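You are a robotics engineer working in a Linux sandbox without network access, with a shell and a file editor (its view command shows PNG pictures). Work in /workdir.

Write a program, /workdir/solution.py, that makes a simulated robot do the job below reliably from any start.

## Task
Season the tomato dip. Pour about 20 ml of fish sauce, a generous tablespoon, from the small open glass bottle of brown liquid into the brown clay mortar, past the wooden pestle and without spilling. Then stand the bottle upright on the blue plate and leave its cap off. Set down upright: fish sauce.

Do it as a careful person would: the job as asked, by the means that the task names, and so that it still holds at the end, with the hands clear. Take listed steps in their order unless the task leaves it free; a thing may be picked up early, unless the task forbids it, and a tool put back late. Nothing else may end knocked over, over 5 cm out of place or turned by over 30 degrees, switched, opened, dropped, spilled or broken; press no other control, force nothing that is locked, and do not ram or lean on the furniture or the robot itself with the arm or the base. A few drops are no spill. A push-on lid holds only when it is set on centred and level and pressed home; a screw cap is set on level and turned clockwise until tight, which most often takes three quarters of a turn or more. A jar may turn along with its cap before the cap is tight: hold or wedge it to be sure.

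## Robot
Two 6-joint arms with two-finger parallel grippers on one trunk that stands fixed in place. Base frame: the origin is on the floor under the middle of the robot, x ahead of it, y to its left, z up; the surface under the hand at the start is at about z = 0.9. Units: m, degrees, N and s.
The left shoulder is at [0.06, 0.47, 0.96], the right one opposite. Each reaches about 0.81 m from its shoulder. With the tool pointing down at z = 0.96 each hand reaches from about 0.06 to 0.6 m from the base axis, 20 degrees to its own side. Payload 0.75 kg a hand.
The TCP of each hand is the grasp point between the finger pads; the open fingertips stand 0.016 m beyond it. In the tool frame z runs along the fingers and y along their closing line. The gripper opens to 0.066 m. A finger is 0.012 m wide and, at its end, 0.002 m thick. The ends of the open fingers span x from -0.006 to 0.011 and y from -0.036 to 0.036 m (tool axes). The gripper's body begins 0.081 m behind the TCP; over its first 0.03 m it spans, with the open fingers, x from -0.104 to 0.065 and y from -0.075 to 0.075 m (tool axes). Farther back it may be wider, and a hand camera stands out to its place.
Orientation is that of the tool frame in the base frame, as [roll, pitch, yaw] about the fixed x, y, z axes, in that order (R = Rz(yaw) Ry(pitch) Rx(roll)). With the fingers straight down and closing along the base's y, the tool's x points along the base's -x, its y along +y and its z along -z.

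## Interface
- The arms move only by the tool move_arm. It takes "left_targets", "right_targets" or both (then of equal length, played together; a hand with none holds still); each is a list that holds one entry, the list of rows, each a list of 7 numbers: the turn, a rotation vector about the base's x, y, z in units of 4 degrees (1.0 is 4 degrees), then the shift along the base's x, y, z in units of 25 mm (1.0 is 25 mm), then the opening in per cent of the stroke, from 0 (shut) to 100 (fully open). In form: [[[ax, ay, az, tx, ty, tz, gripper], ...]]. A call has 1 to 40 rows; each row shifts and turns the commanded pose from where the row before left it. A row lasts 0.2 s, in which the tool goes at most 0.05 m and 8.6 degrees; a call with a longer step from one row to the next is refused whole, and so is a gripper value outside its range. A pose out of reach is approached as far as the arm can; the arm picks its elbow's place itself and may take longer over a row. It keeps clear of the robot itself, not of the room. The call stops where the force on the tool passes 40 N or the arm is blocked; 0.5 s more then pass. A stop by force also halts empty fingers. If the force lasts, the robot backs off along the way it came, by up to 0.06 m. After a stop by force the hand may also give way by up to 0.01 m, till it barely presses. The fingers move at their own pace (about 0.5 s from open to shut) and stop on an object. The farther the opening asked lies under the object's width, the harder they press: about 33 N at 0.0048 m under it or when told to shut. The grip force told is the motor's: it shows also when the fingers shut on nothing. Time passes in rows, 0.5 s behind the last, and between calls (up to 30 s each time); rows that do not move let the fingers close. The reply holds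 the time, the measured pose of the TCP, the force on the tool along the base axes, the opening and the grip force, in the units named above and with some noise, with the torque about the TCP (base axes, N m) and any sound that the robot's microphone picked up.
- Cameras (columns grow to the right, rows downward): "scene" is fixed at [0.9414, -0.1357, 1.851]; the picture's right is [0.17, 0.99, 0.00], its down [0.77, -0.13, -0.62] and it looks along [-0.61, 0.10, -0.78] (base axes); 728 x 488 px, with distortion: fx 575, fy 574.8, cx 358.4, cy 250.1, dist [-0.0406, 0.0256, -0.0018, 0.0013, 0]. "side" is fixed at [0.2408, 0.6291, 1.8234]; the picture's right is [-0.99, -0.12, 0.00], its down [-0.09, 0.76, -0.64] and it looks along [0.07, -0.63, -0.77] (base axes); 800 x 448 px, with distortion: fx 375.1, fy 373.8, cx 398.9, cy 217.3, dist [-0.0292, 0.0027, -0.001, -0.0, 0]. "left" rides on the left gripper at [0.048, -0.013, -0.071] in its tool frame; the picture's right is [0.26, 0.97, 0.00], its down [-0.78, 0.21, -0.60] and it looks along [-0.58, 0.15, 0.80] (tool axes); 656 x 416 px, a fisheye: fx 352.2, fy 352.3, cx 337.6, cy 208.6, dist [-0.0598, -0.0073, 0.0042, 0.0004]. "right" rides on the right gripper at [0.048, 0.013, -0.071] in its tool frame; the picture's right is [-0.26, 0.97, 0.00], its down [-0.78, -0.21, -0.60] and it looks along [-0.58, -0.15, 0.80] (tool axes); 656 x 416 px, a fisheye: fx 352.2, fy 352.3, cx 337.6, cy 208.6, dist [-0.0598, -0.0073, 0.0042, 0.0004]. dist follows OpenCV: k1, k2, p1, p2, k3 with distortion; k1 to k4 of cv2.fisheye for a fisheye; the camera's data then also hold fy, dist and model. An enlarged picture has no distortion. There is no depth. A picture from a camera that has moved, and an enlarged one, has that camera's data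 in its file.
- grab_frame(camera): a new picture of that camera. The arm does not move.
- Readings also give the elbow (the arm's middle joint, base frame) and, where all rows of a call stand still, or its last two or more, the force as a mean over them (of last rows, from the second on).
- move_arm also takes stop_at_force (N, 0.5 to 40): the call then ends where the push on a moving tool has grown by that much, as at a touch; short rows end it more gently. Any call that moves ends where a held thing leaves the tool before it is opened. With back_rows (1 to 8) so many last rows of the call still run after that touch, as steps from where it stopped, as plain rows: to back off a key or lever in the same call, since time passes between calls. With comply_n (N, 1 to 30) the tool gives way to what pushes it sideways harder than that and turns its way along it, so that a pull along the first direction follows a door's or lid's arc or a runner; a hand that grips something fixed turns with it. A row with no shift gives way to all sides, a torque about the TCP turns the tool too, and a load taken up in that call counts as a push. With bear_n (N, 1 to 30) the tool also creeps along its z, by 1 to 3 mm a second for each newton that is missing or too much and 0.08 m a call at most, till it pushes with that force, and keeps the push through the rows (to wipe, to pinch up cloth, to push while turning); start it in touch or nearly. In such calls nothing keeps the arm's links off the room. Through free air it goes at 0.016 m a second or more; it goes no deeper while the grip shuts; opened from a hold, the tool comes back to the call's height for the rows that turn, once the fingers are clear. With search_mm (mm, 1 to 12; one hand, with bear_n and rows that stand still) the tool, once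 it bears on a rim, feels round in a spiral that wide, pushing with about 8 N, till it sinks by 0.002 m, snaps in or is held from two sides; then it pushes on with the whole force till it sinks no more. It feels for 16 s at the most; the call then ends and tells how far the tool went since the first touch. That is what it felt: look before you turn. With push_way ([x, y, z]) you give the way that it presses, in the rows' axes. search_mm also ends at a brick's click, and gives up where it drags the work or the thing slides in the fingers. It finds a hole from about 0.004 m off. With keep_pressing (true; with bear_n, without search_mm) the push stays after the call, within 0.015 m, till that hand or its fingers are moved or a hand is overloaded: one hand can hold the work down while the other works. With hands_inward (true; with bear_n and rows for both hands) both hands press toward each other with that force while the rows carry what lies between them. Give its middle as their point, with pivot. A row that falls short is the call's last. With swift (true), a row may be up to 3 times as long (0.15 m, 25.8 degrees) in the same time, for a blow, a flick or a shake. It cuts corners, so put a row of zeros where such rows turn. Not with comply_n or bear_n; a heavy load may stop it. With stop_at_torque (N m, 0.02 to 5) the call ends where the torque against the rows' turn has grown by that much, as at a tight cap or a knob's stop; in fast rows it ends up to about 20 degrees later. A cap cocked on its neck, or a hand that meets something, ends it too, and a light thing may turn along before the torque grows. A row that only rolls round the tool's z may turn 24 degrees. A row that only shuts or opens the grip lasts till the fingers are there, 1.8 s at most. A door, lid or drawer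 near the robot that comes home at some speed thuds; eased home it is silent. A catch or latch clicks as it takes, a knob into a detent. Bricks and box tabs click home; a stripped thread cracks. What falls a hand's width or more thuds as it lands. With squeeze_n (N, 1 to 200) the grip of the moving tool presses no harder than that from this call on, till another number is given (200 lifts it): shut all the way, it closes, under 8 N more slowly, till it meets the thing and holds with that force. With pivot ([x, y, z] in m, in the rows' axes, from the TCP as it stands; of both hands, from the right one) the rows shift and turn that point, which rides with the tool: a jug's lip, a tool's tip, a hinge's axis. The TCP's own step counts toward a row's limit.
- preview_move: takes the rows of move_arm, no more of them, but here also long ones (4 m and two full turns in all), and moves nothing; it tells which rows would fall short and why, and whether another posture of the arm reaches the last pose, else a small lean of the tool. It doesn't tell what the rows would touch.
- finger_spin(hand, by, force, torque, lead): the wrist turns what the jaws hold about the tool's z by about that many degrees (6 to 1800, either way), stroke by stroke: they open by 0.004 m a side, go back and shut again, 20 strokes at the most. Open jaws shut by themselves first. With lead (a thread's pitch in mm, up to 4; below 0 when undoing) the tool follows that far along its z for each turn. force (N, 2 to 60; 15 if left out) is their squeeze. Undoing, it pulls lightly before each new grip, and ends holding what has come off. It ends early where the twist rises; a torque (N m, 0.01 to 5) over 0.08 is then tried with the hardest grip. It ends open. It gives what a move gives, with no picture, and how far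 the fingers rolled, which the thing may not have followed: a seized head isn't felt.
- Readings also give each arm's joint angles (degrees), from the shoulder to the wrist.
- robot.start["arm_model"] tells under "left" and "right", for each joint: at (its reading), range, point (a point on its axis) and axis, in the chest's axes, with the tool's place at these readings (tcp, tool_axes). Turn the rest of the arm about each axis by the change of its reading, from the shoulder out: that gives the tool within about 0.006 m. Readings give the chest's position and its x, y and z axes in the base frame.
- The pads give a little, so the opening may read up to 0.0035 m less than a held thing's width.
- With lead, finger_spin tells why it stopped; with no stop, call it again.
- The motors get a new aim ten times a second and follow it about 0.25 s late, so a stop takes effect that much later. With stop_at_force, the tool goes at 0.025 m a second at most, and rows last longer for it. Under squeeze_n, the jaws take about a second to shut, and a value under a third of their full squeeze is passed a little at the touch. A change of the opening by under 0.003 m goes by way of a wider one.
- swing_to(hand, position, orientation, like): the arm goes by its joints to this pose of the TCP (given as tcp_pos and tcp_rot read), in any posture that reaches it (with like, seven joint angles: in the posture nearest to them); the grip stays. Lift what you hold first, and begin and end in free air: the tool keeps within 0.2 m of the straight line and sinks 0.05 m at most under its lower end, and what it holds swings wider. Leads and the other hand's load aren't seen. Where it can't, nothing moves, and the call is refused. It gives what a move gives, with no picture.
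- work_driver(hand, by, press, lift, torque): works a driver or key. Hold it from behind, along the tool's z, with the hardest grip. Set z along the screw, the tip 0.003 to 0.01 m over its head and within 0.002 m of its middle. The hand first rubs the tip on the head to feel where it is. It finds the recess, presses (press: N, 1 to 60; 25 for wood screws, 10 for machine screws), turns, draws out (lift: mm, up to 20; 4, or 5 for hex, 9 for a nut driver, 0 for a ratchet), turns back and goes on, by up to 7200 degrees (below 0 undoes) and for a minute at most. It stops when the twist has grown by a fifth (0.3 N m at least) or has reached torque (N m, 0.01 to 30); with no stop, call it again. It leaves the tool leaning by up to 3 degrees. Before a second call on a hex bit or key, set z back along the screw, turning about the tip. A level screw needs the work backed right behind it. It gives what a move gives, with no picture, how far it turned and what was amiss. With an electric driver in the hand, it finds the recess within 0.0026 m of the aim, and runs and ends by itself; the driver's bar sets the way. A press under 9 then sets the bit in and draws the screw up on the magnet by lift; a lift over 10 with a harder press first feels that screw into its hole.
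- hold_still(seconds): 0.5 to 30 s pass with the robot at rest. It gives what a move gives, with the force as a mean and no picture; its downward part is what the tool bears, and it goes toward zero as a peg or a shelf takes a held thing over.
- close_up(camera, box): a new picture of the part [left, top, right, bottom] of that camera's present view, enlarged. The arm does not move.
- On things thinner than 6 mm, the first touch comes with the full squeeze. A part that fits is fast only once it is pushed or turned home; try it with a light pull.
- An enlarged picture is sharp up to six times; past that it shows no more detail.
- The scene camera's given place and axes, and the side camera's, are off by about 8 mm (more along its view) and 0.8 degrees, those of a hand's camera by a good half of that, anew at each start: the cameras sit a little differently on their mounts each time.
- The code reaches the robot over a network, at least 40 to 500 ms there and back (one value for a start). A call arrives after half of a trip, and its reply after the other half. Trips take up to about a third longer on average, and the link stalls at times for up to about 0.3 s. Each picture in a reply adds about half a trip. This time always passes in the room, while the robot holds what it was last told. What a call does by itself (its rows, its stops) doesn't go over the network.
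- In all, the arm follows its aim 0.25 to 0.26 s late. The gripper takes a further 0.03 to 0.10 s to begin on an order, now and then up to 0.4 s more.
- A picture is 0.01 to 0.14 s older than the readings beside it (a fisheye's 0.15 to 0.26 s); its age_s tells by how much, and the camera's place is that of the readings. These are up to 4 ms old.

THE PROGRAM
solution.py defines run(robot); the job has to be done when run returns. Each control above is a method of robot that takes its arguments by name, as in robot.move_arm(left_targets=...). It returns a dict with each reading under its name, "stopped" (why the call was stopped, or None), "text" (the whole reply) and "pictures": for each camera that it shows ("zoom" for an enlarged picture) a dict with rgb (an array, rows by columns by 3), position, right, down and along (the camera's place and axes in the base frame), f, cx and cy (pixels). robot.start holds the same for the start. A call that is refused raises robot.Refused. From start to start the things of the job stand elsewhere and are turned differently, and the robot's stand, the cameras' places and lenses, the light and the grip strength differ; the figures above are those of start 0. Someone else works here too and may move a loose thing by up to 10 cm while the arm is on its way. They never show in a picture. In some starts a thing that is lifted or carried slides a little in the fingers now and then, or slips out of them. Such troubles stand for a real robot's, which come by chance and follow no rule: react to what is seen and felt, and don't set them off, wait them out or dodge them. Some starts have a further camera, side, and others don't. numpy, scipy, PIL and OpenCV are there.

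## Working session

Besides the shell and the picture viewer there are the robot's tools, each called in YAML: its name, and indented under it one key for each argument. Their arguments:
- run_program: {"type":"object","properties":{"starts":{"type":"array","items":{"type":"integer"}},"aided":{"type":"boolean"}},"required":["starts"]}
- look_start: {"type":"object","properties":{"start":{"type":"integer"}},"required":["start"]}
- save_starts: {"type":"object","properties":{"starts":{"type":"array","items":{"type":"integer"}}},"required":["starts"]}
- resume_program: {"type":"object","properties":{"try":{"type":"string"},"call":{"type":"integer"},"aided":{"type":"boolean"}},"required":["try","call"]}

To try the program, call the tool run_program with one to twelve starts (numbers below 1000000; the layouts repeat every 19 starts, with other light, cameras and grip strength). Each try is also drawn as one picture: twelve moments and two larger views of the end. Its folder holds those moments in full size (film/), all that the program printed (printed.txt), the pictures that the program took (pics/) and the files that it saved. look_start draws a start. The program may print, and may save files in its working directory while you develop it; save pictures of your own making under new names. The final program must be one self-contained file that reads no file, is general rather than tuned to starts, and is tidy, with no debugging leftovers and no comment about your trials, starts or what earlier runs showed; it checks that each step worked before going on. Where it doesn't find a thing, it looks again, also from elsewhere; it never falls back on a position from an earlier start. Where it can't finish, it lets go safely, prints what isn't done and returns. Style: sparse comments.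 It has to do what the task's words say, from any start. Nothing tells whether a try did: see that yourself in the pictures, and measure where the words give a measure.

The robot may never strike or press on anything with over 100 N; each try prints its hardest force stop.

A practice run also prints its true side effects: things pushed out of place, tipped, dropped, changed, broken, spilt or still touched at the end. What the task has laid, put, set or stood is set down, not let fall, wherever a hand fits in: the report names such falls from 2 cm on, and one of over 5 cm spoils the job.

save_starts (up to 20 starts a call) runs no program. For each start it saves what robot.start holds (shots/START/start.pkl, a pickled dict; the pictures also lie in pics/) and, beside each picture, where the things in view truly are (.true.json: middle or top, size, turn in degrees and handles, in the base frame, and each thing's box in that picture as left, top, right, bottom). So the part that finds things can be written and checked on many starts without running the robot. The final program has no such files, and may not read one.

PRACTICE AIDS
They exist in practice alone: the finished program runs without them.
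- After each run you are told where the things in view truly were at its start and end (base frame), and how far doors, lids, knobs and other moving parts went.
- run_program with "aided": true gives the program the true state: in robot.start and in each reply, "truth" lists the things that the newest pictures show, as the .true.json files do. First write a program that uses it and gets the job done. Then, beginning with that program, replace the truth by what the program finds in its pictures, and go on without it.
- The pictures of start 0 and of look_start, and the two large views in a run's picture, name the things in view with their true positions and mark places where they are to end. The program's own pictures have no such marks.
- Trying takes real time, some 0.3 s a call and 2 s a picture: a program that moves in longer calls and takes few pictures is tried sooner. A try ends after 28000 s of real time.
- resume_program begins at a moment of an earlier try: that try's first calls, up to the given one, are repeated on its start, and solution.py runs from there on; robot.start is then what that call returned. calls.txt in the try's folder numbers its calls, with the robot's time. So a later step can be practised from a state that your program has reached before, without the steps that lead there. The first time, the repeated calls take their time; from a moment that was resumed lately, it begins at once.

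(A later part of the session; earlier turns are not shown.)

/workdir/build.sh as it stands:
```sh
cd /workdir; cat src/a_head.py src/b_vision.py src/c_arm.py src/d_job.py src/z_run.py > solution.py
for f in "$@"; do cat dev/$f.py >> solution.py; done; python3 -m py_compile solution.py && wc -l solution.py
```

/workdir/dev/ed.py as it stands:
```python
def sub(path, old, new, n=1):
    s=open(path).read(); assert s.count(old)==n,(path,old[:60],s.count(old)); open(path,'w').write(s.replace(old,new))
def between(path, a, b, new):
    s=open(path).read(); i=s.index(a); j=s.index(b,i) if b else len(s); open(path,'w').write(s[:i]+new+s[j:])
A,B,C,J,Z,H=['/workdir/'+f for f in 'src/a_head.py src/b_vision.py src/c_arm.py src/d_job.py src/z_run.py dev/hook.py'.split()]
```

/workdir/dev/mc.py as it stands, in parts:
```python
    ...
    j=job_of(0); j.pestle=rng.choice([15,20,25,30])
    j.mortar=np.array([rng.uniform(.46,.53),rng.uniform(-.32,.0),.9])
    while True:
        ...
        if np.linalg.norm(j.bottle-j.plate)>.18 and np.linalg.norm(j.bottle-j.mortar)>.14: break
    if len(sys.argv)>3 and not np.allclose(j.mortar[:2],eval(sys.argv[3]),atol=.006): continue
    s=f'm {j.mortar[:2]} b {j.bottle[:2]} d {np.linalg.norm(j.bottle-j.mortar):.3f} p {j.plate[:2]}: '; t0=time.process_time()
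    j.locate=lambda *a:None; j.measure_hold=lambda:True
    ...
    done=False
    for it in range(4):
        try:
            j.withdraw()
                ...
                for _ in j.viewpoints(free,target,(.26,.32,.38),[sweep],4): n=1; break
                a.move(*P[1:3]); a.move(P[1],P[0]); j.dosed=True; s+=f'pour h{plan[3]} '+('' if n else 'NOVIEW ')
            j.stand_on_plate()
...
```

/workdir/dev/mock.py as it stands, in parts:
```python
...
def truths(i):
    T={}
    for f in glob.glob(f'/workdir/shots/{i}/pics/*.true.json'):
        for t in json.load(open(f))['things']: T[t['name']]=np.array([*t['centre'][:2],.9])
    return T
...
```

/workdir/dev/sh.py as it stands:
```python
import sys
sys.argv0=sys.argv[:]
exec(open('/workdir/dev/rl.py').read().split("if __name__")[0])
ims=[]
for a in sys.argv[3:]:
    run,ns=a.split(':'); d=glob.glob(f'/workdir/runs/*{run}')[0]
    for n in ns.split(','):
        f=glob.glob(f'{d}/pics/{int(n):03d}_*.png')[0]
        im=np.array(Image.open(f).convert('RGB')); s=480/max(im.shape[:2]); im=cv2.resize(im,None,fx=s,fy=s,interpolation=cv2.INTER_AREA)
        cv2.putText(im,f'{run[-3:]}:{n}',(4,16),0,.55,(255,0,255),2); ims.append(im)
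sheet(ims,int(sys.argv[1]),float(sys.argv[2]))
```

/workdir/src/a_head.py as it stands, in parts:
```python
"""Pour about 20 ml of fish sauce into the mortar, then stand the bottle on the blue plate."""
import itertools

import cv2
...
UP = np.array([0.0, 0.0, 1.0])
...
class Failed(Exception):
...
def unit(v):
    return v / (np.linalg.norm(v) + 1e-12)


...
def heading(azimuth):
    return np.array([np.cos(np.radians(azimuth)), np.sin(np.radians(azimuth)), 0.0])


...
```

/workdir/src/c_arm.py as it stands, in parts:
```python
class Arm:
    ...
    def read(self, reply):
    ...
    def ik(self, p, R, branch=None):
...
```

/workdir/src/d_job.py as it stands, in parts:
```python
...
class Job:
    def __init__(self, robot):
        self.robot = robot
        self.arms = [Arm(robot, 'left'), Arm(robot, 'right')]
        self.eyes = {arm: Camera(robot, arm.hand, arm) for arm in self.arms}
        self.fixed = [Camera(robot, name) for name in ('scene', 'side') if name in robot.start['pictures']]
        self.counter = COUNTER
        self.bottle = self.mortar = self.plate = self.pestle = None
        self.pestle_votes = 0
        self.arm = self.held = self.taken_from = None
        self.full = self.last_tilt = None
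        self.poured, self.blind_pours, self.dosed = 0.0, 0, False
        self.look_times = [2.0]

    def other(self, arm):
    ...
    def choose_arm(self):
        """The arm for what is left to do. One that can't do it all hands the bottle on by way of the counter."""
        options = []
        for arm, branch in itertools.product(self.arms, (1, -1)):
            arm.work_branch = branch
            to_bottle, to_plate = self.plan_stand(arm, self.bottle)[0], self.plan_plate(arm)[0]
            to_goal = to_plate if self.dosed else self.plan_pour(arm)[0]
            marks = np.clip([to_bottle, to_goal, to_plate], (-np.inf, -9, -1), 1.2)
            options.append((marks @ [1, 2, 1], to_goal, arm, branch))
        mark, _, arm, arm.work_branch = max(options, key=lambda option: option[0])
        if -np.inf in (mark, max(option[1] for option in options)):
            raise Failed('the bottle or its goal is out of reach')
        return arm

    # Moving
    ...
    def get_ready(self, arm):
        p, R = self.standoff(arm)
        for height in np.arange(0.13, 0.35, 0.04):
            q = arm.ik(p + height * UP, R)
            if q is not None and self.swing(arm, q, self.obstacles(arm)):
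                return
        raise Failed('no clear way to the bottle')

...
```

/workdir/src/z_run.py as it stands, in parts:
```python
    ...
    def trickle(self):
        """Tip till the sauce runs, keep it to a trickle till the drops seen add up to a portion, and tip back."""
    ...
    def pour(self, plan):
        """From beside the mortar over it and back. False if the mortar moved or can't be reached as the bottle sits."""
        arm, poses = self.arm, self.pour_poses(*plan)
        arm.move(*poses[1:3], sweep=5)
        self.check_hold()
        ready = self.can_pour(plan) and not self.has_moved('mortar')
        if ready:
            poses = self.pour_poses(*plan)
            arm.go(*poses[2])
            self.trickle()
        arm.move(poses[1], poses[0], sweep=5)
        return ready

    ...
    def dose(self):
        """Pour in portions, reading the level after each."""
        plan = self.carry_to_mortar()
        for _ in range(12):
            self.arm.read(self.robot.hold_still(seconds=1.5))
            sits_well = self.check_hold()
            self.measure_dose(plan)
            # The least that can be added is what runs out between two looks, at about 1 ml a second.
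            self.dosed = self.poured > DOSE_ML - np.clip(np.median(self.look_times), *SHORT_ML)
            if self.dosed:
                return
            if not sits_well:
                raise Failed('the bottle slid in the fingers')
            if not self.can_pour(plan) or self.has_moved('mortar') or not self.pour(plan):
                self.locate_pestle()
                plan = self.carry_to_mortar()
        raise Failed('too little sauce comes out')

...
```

```bash
cd /workdir && python3 - <<'E'
exec(open('/workdir/dev/ed.py').read())
sub(A,"import itertools\n","import collections\nimport itertools\n")
sub(J,"        self.look_times = [2.0]\n","        self.look_times, self.vain_tries = [2.0], collections.Counter()\n")
sub(J,"""(-np.inf, -9, -1), 1.2)
            options.append((marks @ [1, 2, 1], to_goal, arm, branch))
""","""(-np.inf, -3, -1), 1.2)
            options.append((marks @ [1, 2, 1] - self.vain_tries[arm, branch] ** 2, to_goal, arm, branch))
""")
sub(J,"""            raise Failed('the bottle or its goal is out of reach')
""","""            raise Failed('the bottle or its goal is out of reach')
        self.vain_tries[arm, arm.work_branch] += 1
""")
sub(Z,"""            self.trickle()
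""","""            self.trickle()
            self.vain_tries.clear()
""")
sub(J,"""        for height in np.arange(0.13, 0.35, 0.04):
            q = arm.ik(p + height * UP, R)
""","""        for nearer, height in itertools.product((0, 0.06), np.arange(0.13, 0.35, 0.04)):
            q = arm.ik(p + height * UP + nearer * unit(arm.shoulder - p), R)
""")
s=open('/workdir/dev/mc.py').read().replace("j.dosed=True;","j.dosed=True; j.vain_tries.clear();").replace("range(4):\n        try","range(12):\n        try")
open('/workdir/dev/mc.py','w').write(s)
E
(OMP_NUM_THREADS=1 timeout 570 python3 dev/mc.py 1 300 > /tmp/mc1.txt 2>&1 &  OMP_NUM_THREADS=1 timeout 570 python3 dev/mc.py 2 300 > /tmp/mc2.txt 2>&1; wait); cat /tmp/mc[12].txt | cut -c1-4 | sort | uniq -c; grep -hv '^OK' /tmp/mc[12].txt | grep -v "h0.06 <the right arm does not reach the plate @\['stand_on_plate'\]> l1  " | cut -c1-330 | sort; cat /tmp/mc[12].txt | grep -o '[lr]-\?1 pour h[0-9.]*' | sort | uniq -c
```

```text
    573 OK  
     27 ok  
ok   m [ 0.52 -0.18] b [ 0.53 -0.02] d 0.154 p [0.42 0.24]: l-1 <the left arm cannot get there @['move']> l1 pour h0.06  3
    325 l1 pour h0.06
    275 r-1 pour h0.06
```

```bash
cd /workdir && python3 - <<'E'
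s=open('/workdir/dev/mc.py').read()
a=s.index("    j.mortar=np.array"); b=s.index("    if len(sys.argv)>3 and not")
s=s[:a]+'''    T=truths(int(rng.integers(19))); name=rng.choice(['bottle','bottle','mortar','plate'])
    while True:
        j.bottle,j.mortar,j.plate=T['fish sauce bottle'],T['clay mortar'],T['dinner plate']
        setattr(j,name,getattr(j,name)+rng.uniform(.05,.1)*heading(rng.uniform(0,360)))
        if np.linalg.norm(j.bottle-j.plate)>.17 and np.linalg.norm(j.bottle-j.mortar)>.14 and j.plate[0]>.33 and j.bottle[0]>.33: break
'''+s[b:].replace("s=f'm {j.mortar","s=f'{name} m {j.mortar").replace("range(12):\n        try","range(7):\n        try")
open('/workdir/dev/mc2.py','w').write(s)
E
(OMP_NUM_THREADS=1 timeout 570 python3 dev/mc2.py 1 200 > /tmp/mc1.txt 2>&1 &  OMP_NUM_THREADS=1 timeout 570 python3 dev/mc2.py 2 200 > /tmp/mc2.txt 2>&1; wait); cat /tmp/mc[12].txt | cut -c1-11 | sort | uniq -c; grep -hv '^OK' /tmp/mc[12].txt | grep -v "h0.06 <the right arm does not reach the plate @\['stand_on_plate'\]> l1  " | cut -c1-200 | sort; cat /tmp/mc[12].txt | grep -o '[lr]-\?1 pour h[0-9.]*' | sort | uniq -c
```

```text
      4 FAIL bottle
    199 OK   bottle
     88 OK   mortar
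     90 OK   plate 
      9 ok   bottle
      1 ok   mortar
      9 ok   plate 
FAIL bottle m [ 0.47 -0.05] b [0.55 0.08] d 0.152 p [0.41 0.32]: <the bottle or its goal is out of reach @['choose_arm']> <the bottle or its goal is out of reach @['choose_arm']> <the bottle or its go
FAIL bottle m [ 0.47 -0.05] b [0.56 0.06] d 0.146 p [0.41 0.32]: <the bottle or its goal is out of reach @['choose_arm']> <the bottle or its goal is out of reach @['choose_arm']> <the bottle or its go
FAIL bottle m [ 0.47 -0.25] b [ 0.55 -0.11] d 0.159 p [0.41 0.12]: r1 <no clear way for the hand @['carry_to_mortar', 'travel']> <the right arm cannot get there @['withdraw', 'go_home', 'move']> <the 
FAIL bottle m [ 0.47 -0.25] b [ 0.55 -0.13] d 0.143 p [0.41 0.12]: l1 <no clear way for the hand @['travel']> l1 <no clear way for the hand @['travel']> l1 <no clear way for the hand @['travel']> l1 <
ok   bottle m [ 0.47 -0.25] b [ 0.52 -0.11] d 0.145 p [0.41 0.12]: r1 <no clear way for the hand @['carry_to_mortar', 'travel']> r-1 pour h0.06  3
ok   bottle m [ 0.47 -0.25] b [ 0.53 -0.11] d 0.151 p [0.41 0.12]: r1 <no clear way for the hand @['carry_to_mortar', 'travel']> r-1 pour h0.06  3
ok   bottle m [ 0.52 -0.2 ] b [ 0.55 -0.06] d 0.141 p [0.43 0.22]: l1 <the left arm does not reach the mortar @['carry_to_mortar']> r-1 pour h0.06  3
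ok   bottle m [ 0.52 -0.2 ] b [ 0.57 -0.05] d 0.155 p [0.41 0.24]: l1 <the left arm does not reach the mortar @['carry_to_mortar']> r-1 pour h0.06  3
ok   bottle m [ 0.52 -0.2 ] b [ 0.59 -0.02] d 0.190 p [0.41 0.24]: l1 <the left arm does not reach the mortar @['carry_to_mortar']> r-1 pour h0.06  3
ok   bottle m [ 0.52 -0.2 ] b [ 0.59 -0.04] d 0.169 p [0.41 0.24]: l1 <the left arm does not reach the mortar @['carry_to_mortar']> r-1 pour h0.06  3
ok   bottle m [ 0.52 -0.2 ] b [ 0.59 -0.04] d 0.177 p [0.41 0.24]: l1 <the left arm does not reach the mortar @['carry_to_mortar']> r-1 pour h0.06  3
ok   bottle m [ 0.52 -0.2 ] b [ 0.6  -0.04] d 0.184 p [0.43 0.23]: l1 <the left arm does not reach the mortar @['carry_to_mortar']> r-1 pour h0.06  3
ok   bottle m [ 0.52 -0.2 ] b [0.62 0.01] d 0.233 p [0.41 0.24]: r-1 <no clear way for the hand @['carry_to_mortar', 'travel']> r-1 pour h0.06  3
ok   mortar m [ 0.39 -0.26] b [ 0.47 -0.12] d 0.165 p [0.41 0.07]: r-1 <no clear way for the hand @['travel']> r1 <no clear way to the bottle @['get_ready']> l-1 <the left arm cannot get there @['move
     83 l1 pour h0.06
    311 r-1 pour h0.06
      2 r1 pour h0.06
```

```bash
cd /workdir && sh build.sh && awk 'length>120{print FILENAME": "FNR": "length}' solution.py; cp -r src old/src_022
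```

```text
1112 solution.py
```

run_program:
  starts: [220,221,222,223,224,225,226,227,228,230]

```text
start 220: the program ran to its end; ended at 272 s after 182 calls; force stops 0; side effects: none; picture: runs/037_start220/film.png
truly, at the start (base frame, m): fish sauce bottle middle [0.434, -0.093, 0.986], turned -60.0 degrees; clay mortar middle [0.47, -0.25, 0.981], turned -90.0 degrees; dinner plate middle [0.361, 0.16, 0.912], turned 8.0 degrees; spring onion slice middle [0.428, -0.27, 0.946], turned -126.0 degrees; wooden pestle middle [0.529, -0.223, 1.058], turned -168.0 degrees; top drawer middle [0.497, -0.45, 0.779], slid to 0.0 (shut 0.0, open 0.475)
truly, at the end (base frame, m): fish sauce bottle middle [0.358, 0.161, 0.993], turned -12.0 degrees; clay mortar middle [0.47, -0.25, 0.981], turned -90.0 degrees; dinner plate middle [0.361, 0.16, 0.912], turned 8.0 degrees; spring onion slice middle [0.429, -0.271, 0.946], turned -129.0 degrees; wooden pestle middle [0.529, -0.223, 1.057], turned -167.0 degrees; kitchen scale tare button middle [0.584, 0.31, 0.919], slid to -0.0 (shut 0.0, open 0.002); top drawer middle [0.497, -0.45, 0.779], slid to 0.0 (shut 0.0, open 0.475)
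truly, parts that move: top drawer slides from 0 (shut) to 475 (open) mm: 0 at the start, 0 to 0 on the way, 0 at the end; kitchen scale tare button slides from 0 (shut) to 2 (open) mm: -0 at the start, -0 to -0 on the way, -0 at the end
Poured 17.5 ml; the bottle stands on the plate.

start 221: the program ran to its end; ended at 190 s after 213 calls; force stops 0; side effects: none; picture: runs/037_start221/film.png
truly, at the start (base frame, m): fish sauce bottle middle [0.479, -0.13, 0.986], turned -9.0 degrees; clay mortar middle [0.52, -0.3, 0.981], turned -90.0 degrees; dinner plate middle [0.43, 0.092, 0.912], turned -3.0 degrees; spring onion slice middle [0.478, -0.32, 0.946], turned -126.0 degrees; roasted chilli middle [0.481, -0.317, 0.939], turned -50.0 degrees; spring onion slice middle [0.478, -0.298, 0.95], turned -135.0 degrees; roasted garlic clove middle [0.474, -0.299, 0.944], turned -108.0 degrees; spring onion slice middle [0.49, -0.313, 0.945], turned -137.0 degrees; spring onion slice middle [0.501, -0.32, 0.951], turned 153.0 degrees; roasted shallot piece middle [0.473, -0.282, 0.953], turned -108.0 degrees; roasted shallot piece middle [0.485, -0.303, 0.937], turned -31.0 degrees; roasted shallot piece middle [0.505, -0.325, 0.937], turned -6.0 degrees; spring onion slice middle [0.486, -0.286, 0.948], turned -168.0 degrees; roasted shallot piece middle [0.485, -0.267, 0.951], turned 48.0 degrees; roasted garlic clove middle [0.494, -0.29, 0.939], turned -131.0 degrees; spring onion slice middle [0.528, -0.322, 0.938], turned -105.0 degrees
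truly, at the end (base frame, m): fish sauce bottle middle [0.434, 0.099, 0.993], turned 22.0 degrees; clay mortar middle [0.52, -0.3, 0.981], turned -90.0 degrees; dinner plate middle [0.43, 0.092, 0.912], turned -3.0 degrees; spring onion slice middle [0.48, -0.321, 0.945], turned -130.0 degrees; roasted chilli middle [0.482, -0.317, 0.939], turned -50.0 degrees; spring onion slice middle [0.481, -0.303, 0.945], turned -122.0 degrees; roasted garlic clove middle [0.474, -0.299, 0.943], turned -111.0 degrees; spring onion slice middle [0.504, -0.321, 0.95], turned 152.0 degrees; spring onion slice middle [0.491, -0.313, 0.943], turned -144.0 degrees; roasted shallot piece middle [0.473, -0.283, 0.952], turned -103.0 degrees; roasted shallot piece middle [0.486, -0.304, 0.935], turned -32.0 degrees; spring onion slice middle [0.485, -0.287, 0.948], turned 179.0 degrees; roasted shallot piece middle [0.507, -0.325, 0.936], turned -7.0 degrees; roasted garlic clove middle [0.493, -0.29, 0.939], turned -129.0 degrees; roasted shallot piece middle [0.485, -0.268, 0.95], turned 46.0 degrees; spring onion slice middle [0.526, -0.318, 0.937], turned -108.0 degrees
truly, parts that move: kitchen scale tare button slides from 0 (shut) to 2 (open) mm: -0 at the start, -0 to -0 on the way, -0 at the end
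Poured 19.3 ml; the bottle stands on the plate.

start 222: the program ran to its end; ended at 196 s after 207 calls; force stops 0; side effects: none; picture: runs/037_start222/film.png
truly, at the start (base frame, m): fish sauce bottle middle [0.367, -0.131, 0.986], turned -42.0 degrees; clay mortar middle [0.47, -0.3, 0.981], turned -90.0 degrees; dinner plate middle [0.358, 0.117, 0.912], turned 177.0 degrees; wooden pestle middle [0.529, -0.273, 1.058], turned -168.0 degrees; kitchen scale tare button middle [0.584, 0.26, 0.919], slid to -0.0 (shut 0.0, open 0.002); top drawer middle [0.497, -0.5, 0.779], slid to 0.0 (shut 0.0, open 0.475)
truly, at the end (base frame, m): fish sauce bottle middle [0.357, 0.117, 0.993], turned -28.0 degrees; clay mortar middle [0.47, -0.3, 0.981], turned -90.0 degrees; dinner plate middle [0.358, 0.117, 0.912], turned 177.0 degrees; wooden pestle middle [0.529, -0.273, 1.057], turned -168.0 degrees; top drawer middle [0.497, -0.5, 0.779], slid to 0.0 (shut 0.0, open 0.475); kitchen scale tare button middle [0.584, 0.26, 0.919], slid to -0.0 (shut 0.0, open 0.002)
truly, parts that move: kitchen scale tare button slides from 0 (shut) to 2 (open) mm: -0 at the start, -0 to -0 on the way, -0 at the end; top drawer slides from 0 (shut) to 475 (open) mm: 0 at the start, 0 to 0 on the way, 0 at the end
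Poured 22.3 ml; the bottle stands on the plate.

start 223: the program ran to its end; ended at 334 s after 326 calls; force stops 0; side effects: none; picture: runs/037_start223/film.png
truly, at the start (base frame, m): fish sauce bottle middle [0.473, -0.122, 0.986], turned 100.0 degrees; clay mortar middle [0.47, -0.3, 0.981], turned -90.0 degrees; dinner plate middle [0.41, 0.07, 0.912], turned -90.0 degrees; spring onion slice middle [0.428, -0.32, 0.946], turned -126.0 degrees; spring onion slice middle [0.451, -0.32, 0.951], turned 153.0 degrees; spring onion slice middle [0.44, -0.313, 0.945], turned -137.0 degrees; roasted garlic clove middle [0.424, -0.299, 0.944], turned -108.0 degrees; roasted shallot piece middle [0.423, -0.282, 0.953], turned -108.0 degrees; roasted shallot piece middle [0.455, -0.325, 0.937], turned -6.0 degrees; roasted shallot piece middle [0.435, -0.303, 0.937], turned -31.0 degrees; spring onion slice middle [0.436, -0.286, 0.948], turned -168.0 degrees; spring onion slice middle [0.481, -0.333, 0.937], turned -93.0 degrees; wooden pestle middle [0.529, -0.273, 1.058], turned -168.0 degrees; roasted garlic clove middle [0.444, -0.29, 0.939], turned -131.0 degrees; roasted shallot piece middle [0.476, -0.333, 0.931], turned -16.0 degrees; roasted shallot piece middle [0.435, -0.267, 0.951], turned 48.0 degrees
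truly, at the end (base frame, m): fish sauce bottle middle [0.414, 0.075, 0.993], turned 137.0 degrees; clay mortar middle [0.47, -0.3, 0.981], turned -90.0 degrees; dinner plate middle [0.41, 0.07, 0.912], turned -90.0 degrees; spring onion slice middle [0.43, -0.321, 0.945], turned -132.0 degrees; spring onion slice middle [0.453, -0.322, 0.95], turned 148.0 degrees; roasted chilli middle [0.432, -0.317, 0.938], turned -51.0 degrees; spring onion slice middle [0.442, -0.313, 0.942], turned -147.0 degrees; roasted garlic clove middle [0.425, -0.299, 0.942], turned -112.0 degrees; roasted shallot piece middle [0.423, -0.283, 0.951], turned -105.0 degrees; roasted shallot piece middle [0.456, -0.325, 0.936], turned -4.0 degrees; spring onion slice middle [0.435, -0.288, 0.947], turned 174.0 degrees; spring onion slice middle [0.48, -0.333, 0.936], turned -89.0 degrees; wooden pestle middle [0.529, -0.273, 1.057], turned -168.0 degrees; spring onion slice middle [0.478, -0.322, 0.937], turned -103.0 degrees; roasted shallot piece middle [0.435, -0.268, 0.95], turned 46.0 degrees; roasted shallot piece middle [0.447, -0.268, 0.943], turned 52.0 degrees
truly, parts that move: kitchen scale tare button slides from 0 (shut) to 2 (open) mm: -0 at the start, -0 to -0 on the way, -0 at the end
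Poured 18.7 ml; the bottle stands on the plate.

start 224: the program ran to its end; ended at 215 s after 199 calls; force stops 0; side effects: none; picture: runs/037_start224/film.png
truly, at the start (base frame, m): fish sauce bottle middle [0.461, -0.076, 0.986], turned 98.0 degrees; clay mortar middle [0.47, -0.25, 0.981], turned -90.0 degrees; dinner plate middle [0.41, 0.12, 0.912], turned -90.0 degrees; wooden pestle middle [0.529, -0.223, 1.058], turned -168.0 degrees; kitchen scale tare button middle [0.584, 0.31, 0.919], slid to -0.0 (shut 0.0, open 0.002); top drawer middle [0.497, -0.45, 0.779], slid to 0.0 (shut 0.0, open 0.475)
truly, at the end (base frame, m): fish sauce bottle middle [0.414, 0.122, 0.993], turned 133.0 degrees; clay mortar middle [0.47, -0.25, 0.981], turned -90.0 degrees; dinner plate middle [0.41, 0.12, 0.912], turned -90.0 degrees; wooden pestle middle [0.529, -0.223, 1.057], turned -168.0 degrees; kitchen scale tare button middle [0.584, 0.31, 0.919], slid to -0.0 (shut 0.0, open 0.002); top drawer middle [0.497, -0.45, 0.779], slid to 0.0 (shut 0.0, open 0.475)
truly, parts that move: kitchen scale tare button slides from 0 (shut) to 2 (open) mm: -0 at the start, -0 to -0 on the way, -0 at the end; top drawer slides from 0 (shut) to 475 (open) mm: 0 at the start, 0 to 0 on the way, 0 at the end
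Poured 18.7 ml; the bottle stands on the plate.

start 225: the program ran to its end; ended at 192 s after 189 calls; force stops 0; side effects: none; picture: runs/037_start225/film.png
truly, at the start (base frame, m): fish sauce bottle middle [0.45, -0.091, 0.986], turned -126.0 degrees; clay mortar middle [0.47, -0.25, 0.981], turned -90.0 degrees; dinner plate middle [0.366, 0.171, 0.912], turned -172.0 degrees; spring onion slice middle [0.478, -0.272, 0.938], turned -105.0 degrees; wooden pestle middle [0.529, -0.223, 1.058], turned -168.0 degrees; roasted shallot piece middle [0.496, -0.276, 0.935], turned -5.0 degrees; kitchen scale tare button middle [0.584, 0.31, 0.919], slid to -0.0 (shut 0.0, open 0.002); top drawer middle [0.497, -0.45, 0.779], slid to 0.0 (shut 0.0, open 0.475)
truly, at the end (base frame, m): fish sauce bottle middle [0.366, 0.162, 0.993], turned -60.0 degrees; clay mortar middle [0.47, -0.25, 0.981], turned -90.0 degrees; dinner plate middle [0.366, 0.171, 0.912], turned -172.0 degrees; wooden pestle middle [0.529, -0.223, 1.057], turned -168.0 degrees; spring onion slice middle [0.484, -0.271, 0.932], turned -157.0 degrees; kitchen scale tare button middle [0.584, 0.31, 0.919], slid to -0.0 (shut 0.0, open 0.002); top drawer middle [0.497, -0.45, 0.779], slid to 0.0 (shut 0.0, open 0.475)
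truly, parts that move: kitchen scale tare button slides from 0 (shut) to 2 (open) mm: -0 at the start, -0 to -0 on the way, -0 at the end; top drawer slides from 0 (shut) to 475 (open) mm: 0 at the start, 0 to 0 on the way, 0 at the end
Poured 18.7 ml; the bottle stands on the plate.

start 226: the program ran to its end; ended at 217 s after 224 calls; force stops 0; side effects: none; picture: runs/037_start226/film.png
truly, at the start (base frame, m): fish sauce bottle middle [0.422, -0.069, 0.986], turned 64.0 degrees; clay mortar middle [0.52, -0.25, 0.981], turned -90.0 degrees; dinner plate middle [0.46, 0.12, 0.912], turned -90.0 degrees; spring onion slice middle [0.478, -0.27, 0.946], turned -126.0 degrees; wooden pestle middle [0.579, -0.223, 1.058], turned -168.0 degrees; kitchen scale tare button middle [0.634, 0.31, 0.919], slid to -0.0 (shut 0.0, open 0.002)
truly, at the end (base frame, m): fish sauce bottle middle [0.454, 0.114, 0.993], turned 85.0 degrees; clay mortar middle [0.52, -0.25, 0.981], turned -90.0 degrees; dinner plate middle [0.46, 0.12, 0.912], turned -90.0 degrees; spring onion slice middle [0.48, -0.271, 0.945], turned -130.0 degrees; wooden pestle middle [0.579, -0.223, 1.057], turned -168.0 degrees; kitchen scale tare button middle [0.634, 0.31, 0.919], slid to -0.0 (shut 0.0, open 0.002); top drawer middle [0.547, -0.45, 0.779], slid to 0.0 (shut 0.0, open 0.475)
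truly, parts that move: kitchen scale tare button slides from 0 (shut) to 2 (open) mm: -0 at the start, -0 to -0 on the way, -0 at the end; top drawer slides from 0 (shut) to 475 (open) mm: 0 at the start, 0 to 0 on the way, 0 at the end
Poured 23.1 ml; the bottle stands on the plate.

start 227: the program ran to its end; ended at 227 s after 183 calls; force stops 0; side effects: none; picture: runs/037_start227/film.png
truly, at the start (base frame, m): fish sauce bottle middle [0.457, -0.078, 0.986], turned 158.0 degrees; clay mortar middle [0.52, -0.25, 0.981], turned -90.0 degrees; dinner plate middle [0.414, 0.135, 0.912], turned -91.0 degrees; spring onion slice middle [0.478, -0.27, 0.946], turned -126.0 degrees; roasted chilli middle [0.481, -0.267, 0.939], turned -50.0 degrees; spring onion slice middle [0.501, -0.27, 0.951], turned 153.0 degrees; spring onion slice middle [0.49, -0.263, 0.945], turned -137.0 degrees; spring onion slice middle [0.478, -0.248, 0.95], turned -135.0 degrees; roasted garlic clove middle [0.474, -0.249, 0.944], turned -108.0 degrees; roasted shallot piece middle [0.473, -0.232, 0.953], turned -108.0 degrees; roasted shallot piece middle [0.485, -0.253, 0.937], turned -31.0 degrees; spring onion slice middle [0.486, -0.236, 0.948], turned -168.0 degrees; roasted garlic clove middle [0.482, -0.235, 0.937], turned -59.0 degrees; roasted garlic clove middle [0.494, -0.24, 0.939], turned -131.0 degrees; roasted shallot piece middle [0.485, -0.217, 0.951], turned 48.0 degrees; roasted chilli middle [0.51, -0.254, 0.927], turned -7.0 degrees
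truly, at the end (base frame, m): fish sauce bottle middle [0.411, 0.132, 0.993], turned -172.0 degrees; clay mortar middle [0.52, -0.25, 0.981], turned -90.0 degrees; dinner plate middle [0.414, 0.135, 0.912], turned -91.0 degrees; spring onion slice middle [0.482, -0.275, 0.944], turned -164.0 degrees; roasted chilli middle [0.483, -0.268, 0.938], turned -52.0 degrees; roasted garlic clove middle [0.477, -0.249, 0.942], turned -121.0 degrees; spring onion slice middle [0.5, -0.263, 0.939], turned -126.0 degrees; roasted shallot piece middle [0.475, -0.234, 0.947], turned -111.0 degrees; roasted shallot piece middle [0.488, -0.255, 0.932], turned -48.0 degrees; spring onion slice middle [0.497, -0.254, 0.941], turned -180.0 degrees; spring onion slice middle [0.489, -0.245, 0.942], turned -132.0 degrees; roasted garlic clove middle [0.485, -0.237, 0.935], turned -60.0 degrees; roasted shallot piece middle [0.486, -0.218, 0.947], turned 48.0 degrees; wooden pestle middle [0.579, -0.223, 1.057], turned -168.0 degrees; roasted shallot piece middle [0.498, -0.218, 0.94], turned 50.0 degrees; kitchen scale tare button middle [0.634, 0.31, 0.919], slid to -0.0 (shut 0.0, open 0.002)
truly, parts that move: kitchen scale tare button slides from 0 (shut) to 2 (open) mm: -0 at the start, -0 to -0 on the way, -0 at the end
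Poured 20.1 ml; the bottle stands on the plate.

start 228: the program ran to its end; ended at 783 s after 587 calls; force stops 1, the hardest at 40 N; side effects: fish sauce tipped; spilled 32 ml or g; dinner plate was pushed out of place; something was spilt; picture: runs/037_start228/film.png
truly, at the start (base frame, m): fish sauce bottle middle [0.37, -0.08, 0.986], turned -115.0 degrees; clay mortar middle [0.47, -0.25, 0.981], turned -90.0 degrees; dinner plate middle [0.382, 0.256, 0.912], turned -174.0 degrees; wooden pestle middle [0.529, -0.223, 1.058], turned -168.0 degrees; kitchen scale tare button middle [0.584, 0.31, 0.919], slid to -0.0 (shut 0.0, open 0.002); top drawer middle [0.497, -0.45, 0.779], slid to 0.0 (shut 0.0, open 0.475)
truly, at the end (base frame, m): fish sauce bottle middle [0.293, -0.096, 0.926], turned -76.0 degrees; clay mortar middle [0.47, -0.25, 0.981], turned -90.0 degrees; dinner plate middle [0.378, 0.196, 0.912], turned -172.0 degrees; spring onion slice middle [0.43, -0.271, 0.945], turned -132.0 degrees; roasted shallot piece middle [0.441, -0.285, 0.939], turned -49.0 degrees; roasted chilli middle [0.432, -0.267, 0.938], turned -51.0 degrees; spring onion slice middle [0.442, -0.263, 0.942], turned -147.0 degrees; spring onion slice middle [0.432, -0.253, 0.944], turned -123.0 degrees; roasted shallot piece middle [0.456, -0.275, 0.936], turned -5.0 degrees; roasted garlic clove middle [0.425, -0.249, 0.942], turned -112.0 degrees; roasted chilli middle [0.445, -0.269, 0.931], turned -33.0 degrees; roasted shallot piece middle [0.423, -0.233, 0.951], turned -104.0 degrees; roasted shallot piece middle [0.437, -0.254, 0.934], turned -34.0 degrees; spring onion slice middle [0.435, -0.238, 0.947], turned 176.0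 degrees; roasted chilli middle [0.452, -0.261, 0.933], turned -71.0 degrees; roasted garlic clove middle [0.432, -0.235, 0.937], turned -62.0 degrees
truly, parts that move: kitchen scale tare button slides from 0 (shut) to 2 (open) mm: -0 at the start, -0 to -0 on the way, -0 at the end; top drawer slides from 0 (shut) to 475 (open) mm: 0 at the start, 0 to 0 on the way, 0 at the end
Trouble: the bottle slid in the fingers.
Trouble: the bottle slid in the fingers.
Trouble: the right arm was stopped: stopped in row 2 (right hand): the force on the tool passed its limit at 40 N (the readings are from after the stop); the commanded pose is now the measured one.
Trouble: the bottle was not found.
Trouble: the bottle was not found.
Trouble: the bottle was not found.
Trouble: the bottle was not found.
Trouble: the bottle was not found.
Trouble: the bottle was not found.
Trouble: the bottle was not found.
Trouble: the bottle was not found.
Trouble: the bottle was not found.
Not done: the bottle is not seen standing on the plate.

start 230: the program ran to its end; ended at 240 s after 182 calls; force stops 0; side effects: none; picture: runs/037_start230/film.png
truly, at the start (base frame, m): fish sauce bottle middle [0.458, -0.098, 0.986], turned 71.0 degrees; clay mortar middle [0.47, -0.25, 0.981], turned -90.0 degrees; dinner plate middle [0.372, 0.132, 0.912], turned 88.0 degrees; wooden pestle middle [0.529, -0.223, 1.058], turned -168.0 degrees; kitchen scale tare button middle [0.584, 0.31, 0.919], slid to -0.0 (shut 0.0, open 0.002); top drawer middle [0.497, -0.45, 0.779], slid to 0.0 (shut 0.0, open 0.475)
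truly, at the end (base frame, m): fish sauce bottle middle [0.374, 0.132, 0.993], turned 123.0 degrees; clay mortar middle [0.47, -0.25, 0.981], turned -90.0 degrees; dinner plate middle [0.372, 0.132, 0.912], turned 88.0 degrees; wooden pestle middle [0.529, -0.223, 1.057], turned -168.0 degrees; kitchen scale tare button middle [0.584, 0.31, 0.919], slid to -0.0 (shut 0.0, open 0.002); top drawer middle [0.497, -0.45, 0.779], slid to 0.0 (shut 0.0, open 0.475)
truly, parts that move: kitchen scale tare button slides from 0 (shut) to 2 (open) mm: -0 at the start, -0 to -0 on the way, -0 at the end; top drawer slides from 0 (shut) to 475 (open) mm: 0 at the start, 0 to 0 on the way, 0 at the end
Poured 19.3 ml; the bottle stands on the plate.
```

View /workdir/runs/037_start228/film.png

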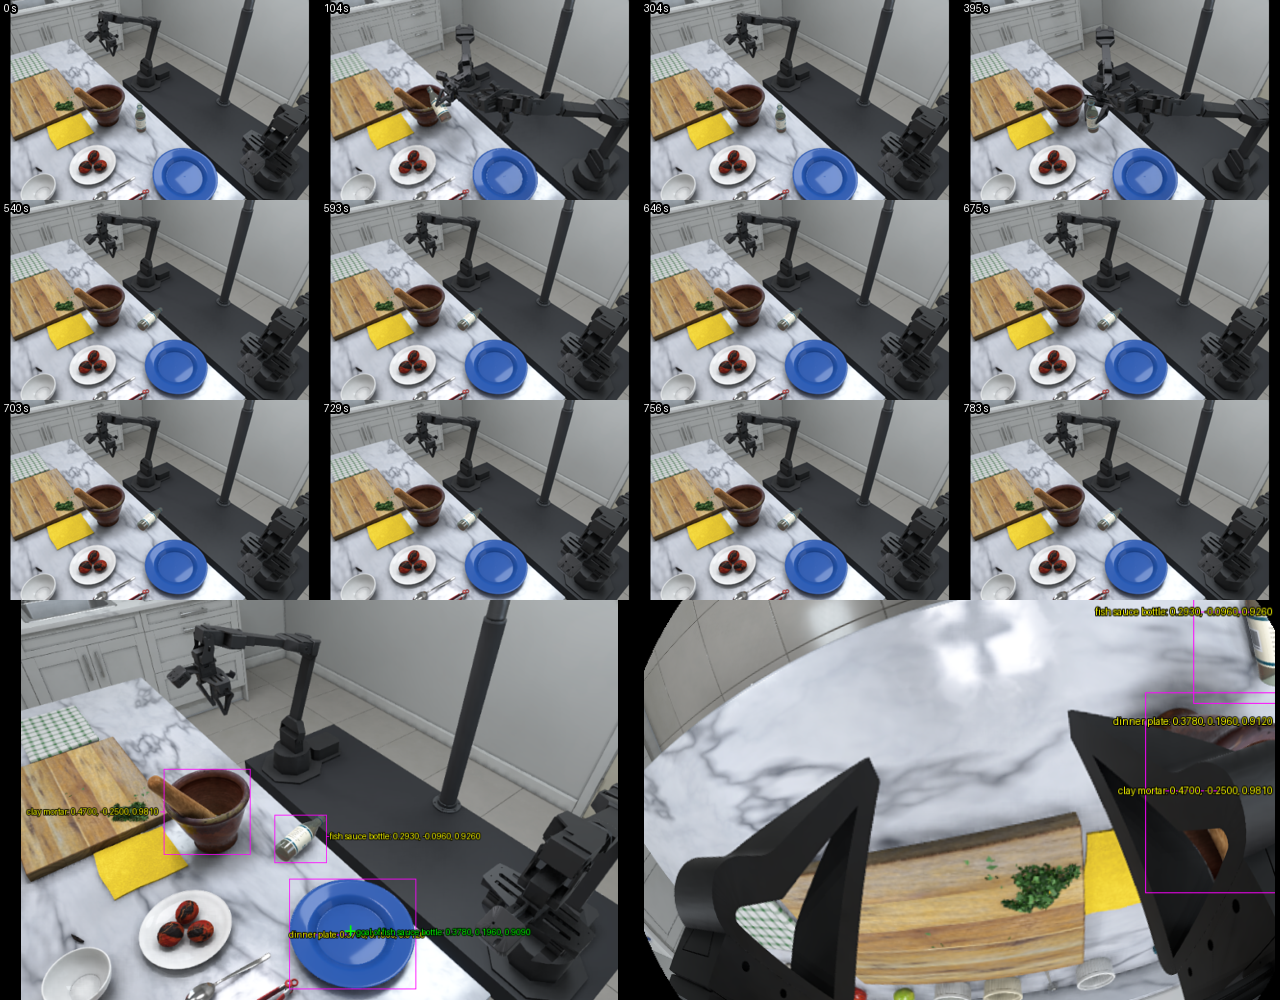

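```bash
cd /workdir; python3 - <<'E'
L=[l.split() for l in open('runs/037_start228/calls.txt')]
ab={'grab_frame':'F','close_up':'z','move_arm':'m','swing_to':'SW','hold_still':'H'}
print(' '.join(f"{l[0]}{ab[l[3]]}@{float(l[1]):.0f}" if l[3] in('swing_to','hold_still') or int(l[0])%10==0 else ab[l[3]] for l in L[:470]))
E
ls runs/037_start228/pics | grep png | tr '\n' ' ' | sed 's/.png//g' | cut -c1-3500
```

```text
F F F F F z 7SW@9 F z 10m@13 m z m m m z m z m 20m@27 m m z z z m m z z 30m@38 m m m m m m m m m 40m@55 m F z m m m m m z 50m@70 z m z m m m m z z 60z@80 m m z F m m F 68H@93 z 70SW@96 F z F m z F m m m 80m@115 z z m z z m z z m 90z@122 z m z z m z z m z 100z@130 m z z m z z m z z 110m@138 z z m z z m m 118H@152 z 120F@153 z z F F 125SW@158 m m z m 130m@165 m m m m m m m m m 140m@182 m m m m 145SW@196 F F F F 150F@198 z 152SW@205 F z m m m m m 160z@214 m m m m z m m m m 170z@227 m m m m z z z m m 180z@239 F m m F 185H@247 z z 188SW@253 F 190z@254 z z F F 195SW@261 m m m m 200m@268 z z m m m m m m m 210m@281 m m m m m m m m m 220SW@303 F F F F F z 227SW@312 F z 230m@316 m z m z m z m z z 240z@328 m m z F m m F 248H@340 z 250SW@343 F z F m z F m m m 260z@360 z m z z m z z m z 270z@368 m z z m z z m z z 280m@377 z z m z z m z z m 290m@391 291H@393 z F z F m z F m 300m@405 m m z z m z z m z 310z@418 m z z m z z m z z 320m@428 m 322H@436 z F z F m z F 330m@447 m m z z m z z m z 340z@460 m z z m z z m z z 350m@469 z z m z z m m 358H@484 z 360F@485 z F 363SW@488 m m z F F m 370m@504 m z z m m m m m m 380m@518 m m m m m m m m 389SW@538 390F@539 F F F F z F z 398SW@546 F 400z@547 401SW@550 F z 404SW@554 405SW@557 F z 408SW@562 F 410z@563 411SW@565 F F F F F z F z 420SW@572 F z 423SW@577 F z 426SW@581 427SW@584 F z 430SW@589 F z 433SW@592 F F F F F z 440F@596 z 442SW@599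 F z 445SW@604 F z 448SW@608 449SW@610 450F@611 z 452SW@616 F z 455SW@619 F F F F 460F@622 z F z 464SW@626 F z 467SW@631 F z 470SW@635
000_left 000_right 000_scene 000_side 001_scene 002_scene 003_side 004_scene 005_scene 006_zoom 009_scene 010_zoom 014_zoom 019_zoom 021_zoom 027_zoom 028_zoom 029_zoom 033_zoom 034_zoom 051_scene 052_zoom 059_zoom 061_zoom 064_zoom 070_zoom 071_zoom 072_zoom 076_zoom 077_scene 080_scene 082_zoom 085_left 086_zoom 087_scene 090_zoom 091_scene 097_zoom 098_zoom 100_zoom 101_zoom 104_zoom 105_zoom 107_zoom 108_zoom 110_zoom 111_zoom 114_zoom 115_zoom 117_zoom 118_zoom 120_zoom 121_zoom 124_zoom 125_zoom 127_zoom 128_zoom 130_zoom 131_zoom 133_zoom 134_zoom 140_zoom 141_left 142_zoom 143_zoom 144_scene 145_scene 149_zoom 171_scene 172_scene 173_side 174_scene 175_scene 176_zoom 178_scene 179_zoom 185_zoom 191_zoom 196_zoom 202_zoom 203_zoom 204_zoom 207_zoom 208_scene 211_scene 213_zoom 214_zoom 216_left 217_zoom 218_zoom 219_zoom 220_scene 221_scene 228_zoom 229_zoom 251_scene 252_scene 253_side 254_scene 255_scene 256_zoom 258_scene 259_zoom 262_zoom 264_zoom 266_zoom 268_zoom 269_zoom 270_zoom 274_zoom 275_scene 278_scene 280_zoom 282_left 283_zoom 284_scene 286_zoom 287_scene 291_zoom 292_zoom 294_zoom 295_zoom 297_zoom 298_zoom 300_zoom 301_zoom 303_zoom 304_zoom 307_zoom 308_zoom 310_zoom 311_zoom 313_zoom 314_zoom 316_zoom 317_zoom 319_zoom 320_zoom 325_zoom 326_left 327_zoom 328_scene 330_zoom 331_scene 336_zoom 337_zoom 339_zoom 340_zoom 342_zoom 343_zoom 345_zoom 346_zoom 348_zoom 349_zoom 352_zoom 353_zoom 357_zoom 358_left 359_zoom 360_scene 362_zoom 363_scene 367_zoom 368_zoom 370_zoom 371_zoom 373_zoom 374_zoom 376_zoom 377_zoom 379_zoom 380_zoom 382_zoom 383_zoom 385_zoom 386_zoom 389_zoom 390_zoom 394_zoom 395_left 396_zoom 397_scene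 401_zoom 402_scene 403_scene 407_zoom 408_zoom 426_scene 427_scene 428_side 429_scene 430_scene 431_zoom 432_side 433_zoom 435_left 436_zoom 438_left 439_zoom 442_right 443_zoom 445_right 446_zoom 448_scene 449_scene 450_side 451_scene 452_scene 453_zoom 454_side 455_zoom 457_left 458_zoom 460_left 461_zoom 464_right 465_zoom 467_right 468_zoom 470_scene 471_scene 472_side 473_scene 474_scene 475_zoom 476_side 477_zoom 479_left 480_zoom 482_left 483_zoom 486_right 487_zoom 489_right 490_zoom 492_scene 493_scene 494_side 495_scene 496_scene 497_zoom 498_side 499_zoom 501_left 502_zoom 504_left 505_zoom 508_right 509_zoom 511_right 512_zoom 514_scene 515_scene 516_side 517_scene 518_scene 519_zoom 520_side 521_zoom 523_left 524_zoom 526_left 527_zoom 530_right 531_zoom 533_right 534_zoom 536_scene 537_scene 538_side 539_scene 540_scene 541_zoom 542_side 543_zoom 545_left 546_zoom 548_left 549_zoom 552_right 553_zoom 555_right 556_zoom 558_scene 559_scene 560_side 561_scene 562_scene 563_zoom 564_side 565_zoom 567_left 568_zoom 570_left 571_zoom 574_right 575_zoom 577_right 578_zoom 580_scene 581_scene 582_side 583_scene 584_scene 585_zoom 586_side 587_zoom 589_left 590_zoom 592_left 593_zoom 596_right 597_zoom 599_right 600_zoom 602_scene 603_scene 604_side 605_scene 606_scene 607_zoom 608_side 609_zoom 611_left 612_zoom 614_left 615_zoom 618_right 619_zoom 621_right 622_zoom 
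```

```bash
cd /workdir && python3 dev/sh.py 4 0.8 037_start228:274,357,394,396,397,401,402,403,407,408,426,428; sed -n '356,390p' runs/037_start228/calls.txt | tr '\n' ';'; cat runs/037_start228/pics/401_zoom.json; echo; cat runs/037_start228/pics/407_zoom.json
```

```text
356 474.9 s move_arm;357 481.4 s move_arm;358 483.7 s hold_still;359 484.0 s close_up;360 484.6 s grab_frame;361 485.1 s close_up;362 485.7 s grab_frame;363 488.2 s swing_to;364 493.6 s move_arm;365 495.1 s move_arm;366 495.4 s close_up;367 496.0 s grab_frame;368 496.7 s grab_frame;369 502.7 s move_arm;370 503.9 s move_arm;371 505.2 s move_arm;372 505.5 s close_up;373 506.0 s close_up;374 507.7 s move_arm;375 509.3 s move_arm;376 510.9 s move_arm;377 512.6 s move_arm;378 514.3 s move_arm;379 516.0 s move_arm;380 517.6 s move_arm;381 519.2 s move_arm;382 520.9 s move_arm;383 522.6 s move_arm;384 524.2 s move_arm;385 525.4 s move_arm;386 527.2 s move_arm;387 531.9 s move_arm;388 533.9 s move_arm;389 538.5 s swing_to;390 538.8 s grab_frame;{"position": [0.3196, 0.1687, 0.9817], "right": [-0.7851, 0.566, 0.2515], "down": [0.054, -0.342, 0.9382], "along": [0.617, 0.7502, 0.238], "f": 283.1, "cx": 278.8, "cy": 299.2, "age_s": 0.172}
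{"position": [0.2962, -0.0816, 1.0031], "right": [-0.0656, 0.9682, 0.2413], "down": [-0.1968, -0.2497, 0.9481], "along": [0.9782, 0.0148, 0.2069], "f": 264.1, "cx": 298.5, "cy": 325.9, "age_s": 0.187}
```

View /workdir/pics/a.png

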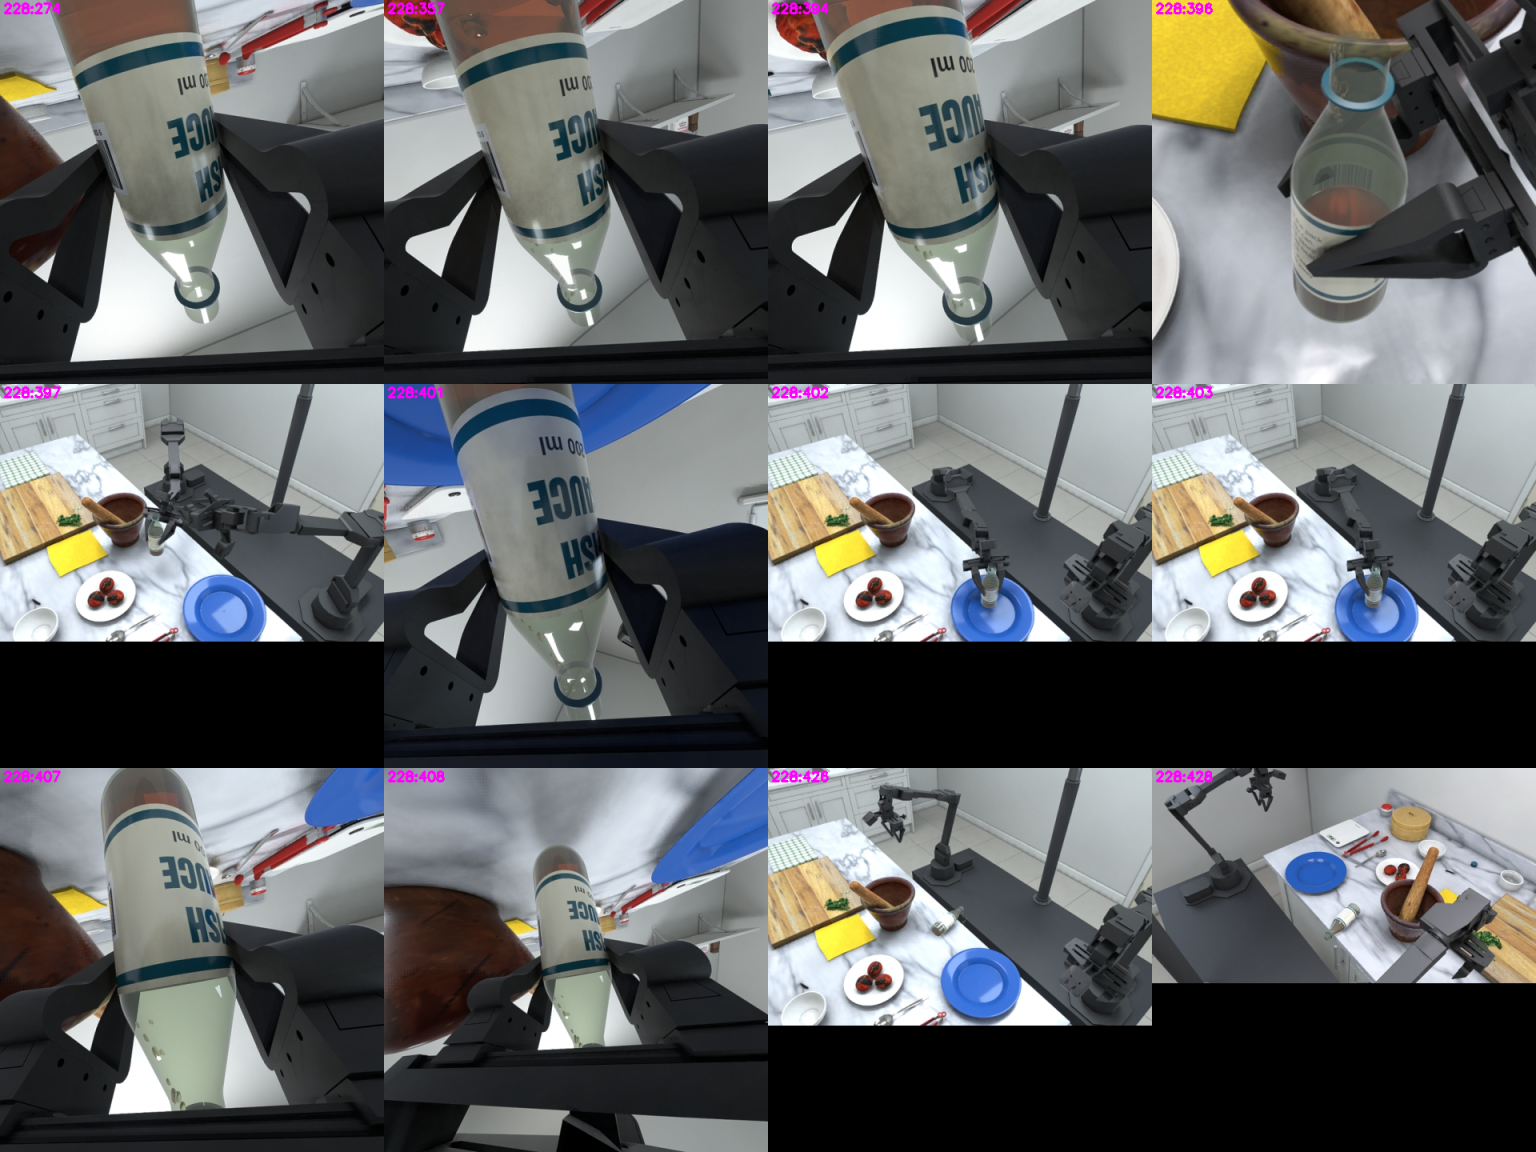

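```bash
cd /workdir && cat > dev/probe.py <<'E'
def run(robot):
    r = robot.start
    print({k: v for k, v in r.items() if k.startswith('right') or k in ('time_s', 'stopped')})
    print(r.get('text', '')[:300])
    for cam in ('scene', 'side'):
        r = robot.grab_frame(camera=cam)
    for t in r.get('truth', []):
        if t['name'] in ('fish sauce bottle', 'dinner plate'): print(t)
    robot.grab_frame(camera='right')
E
cp dev/probe.py solution.py
```

```text
(no output)
```

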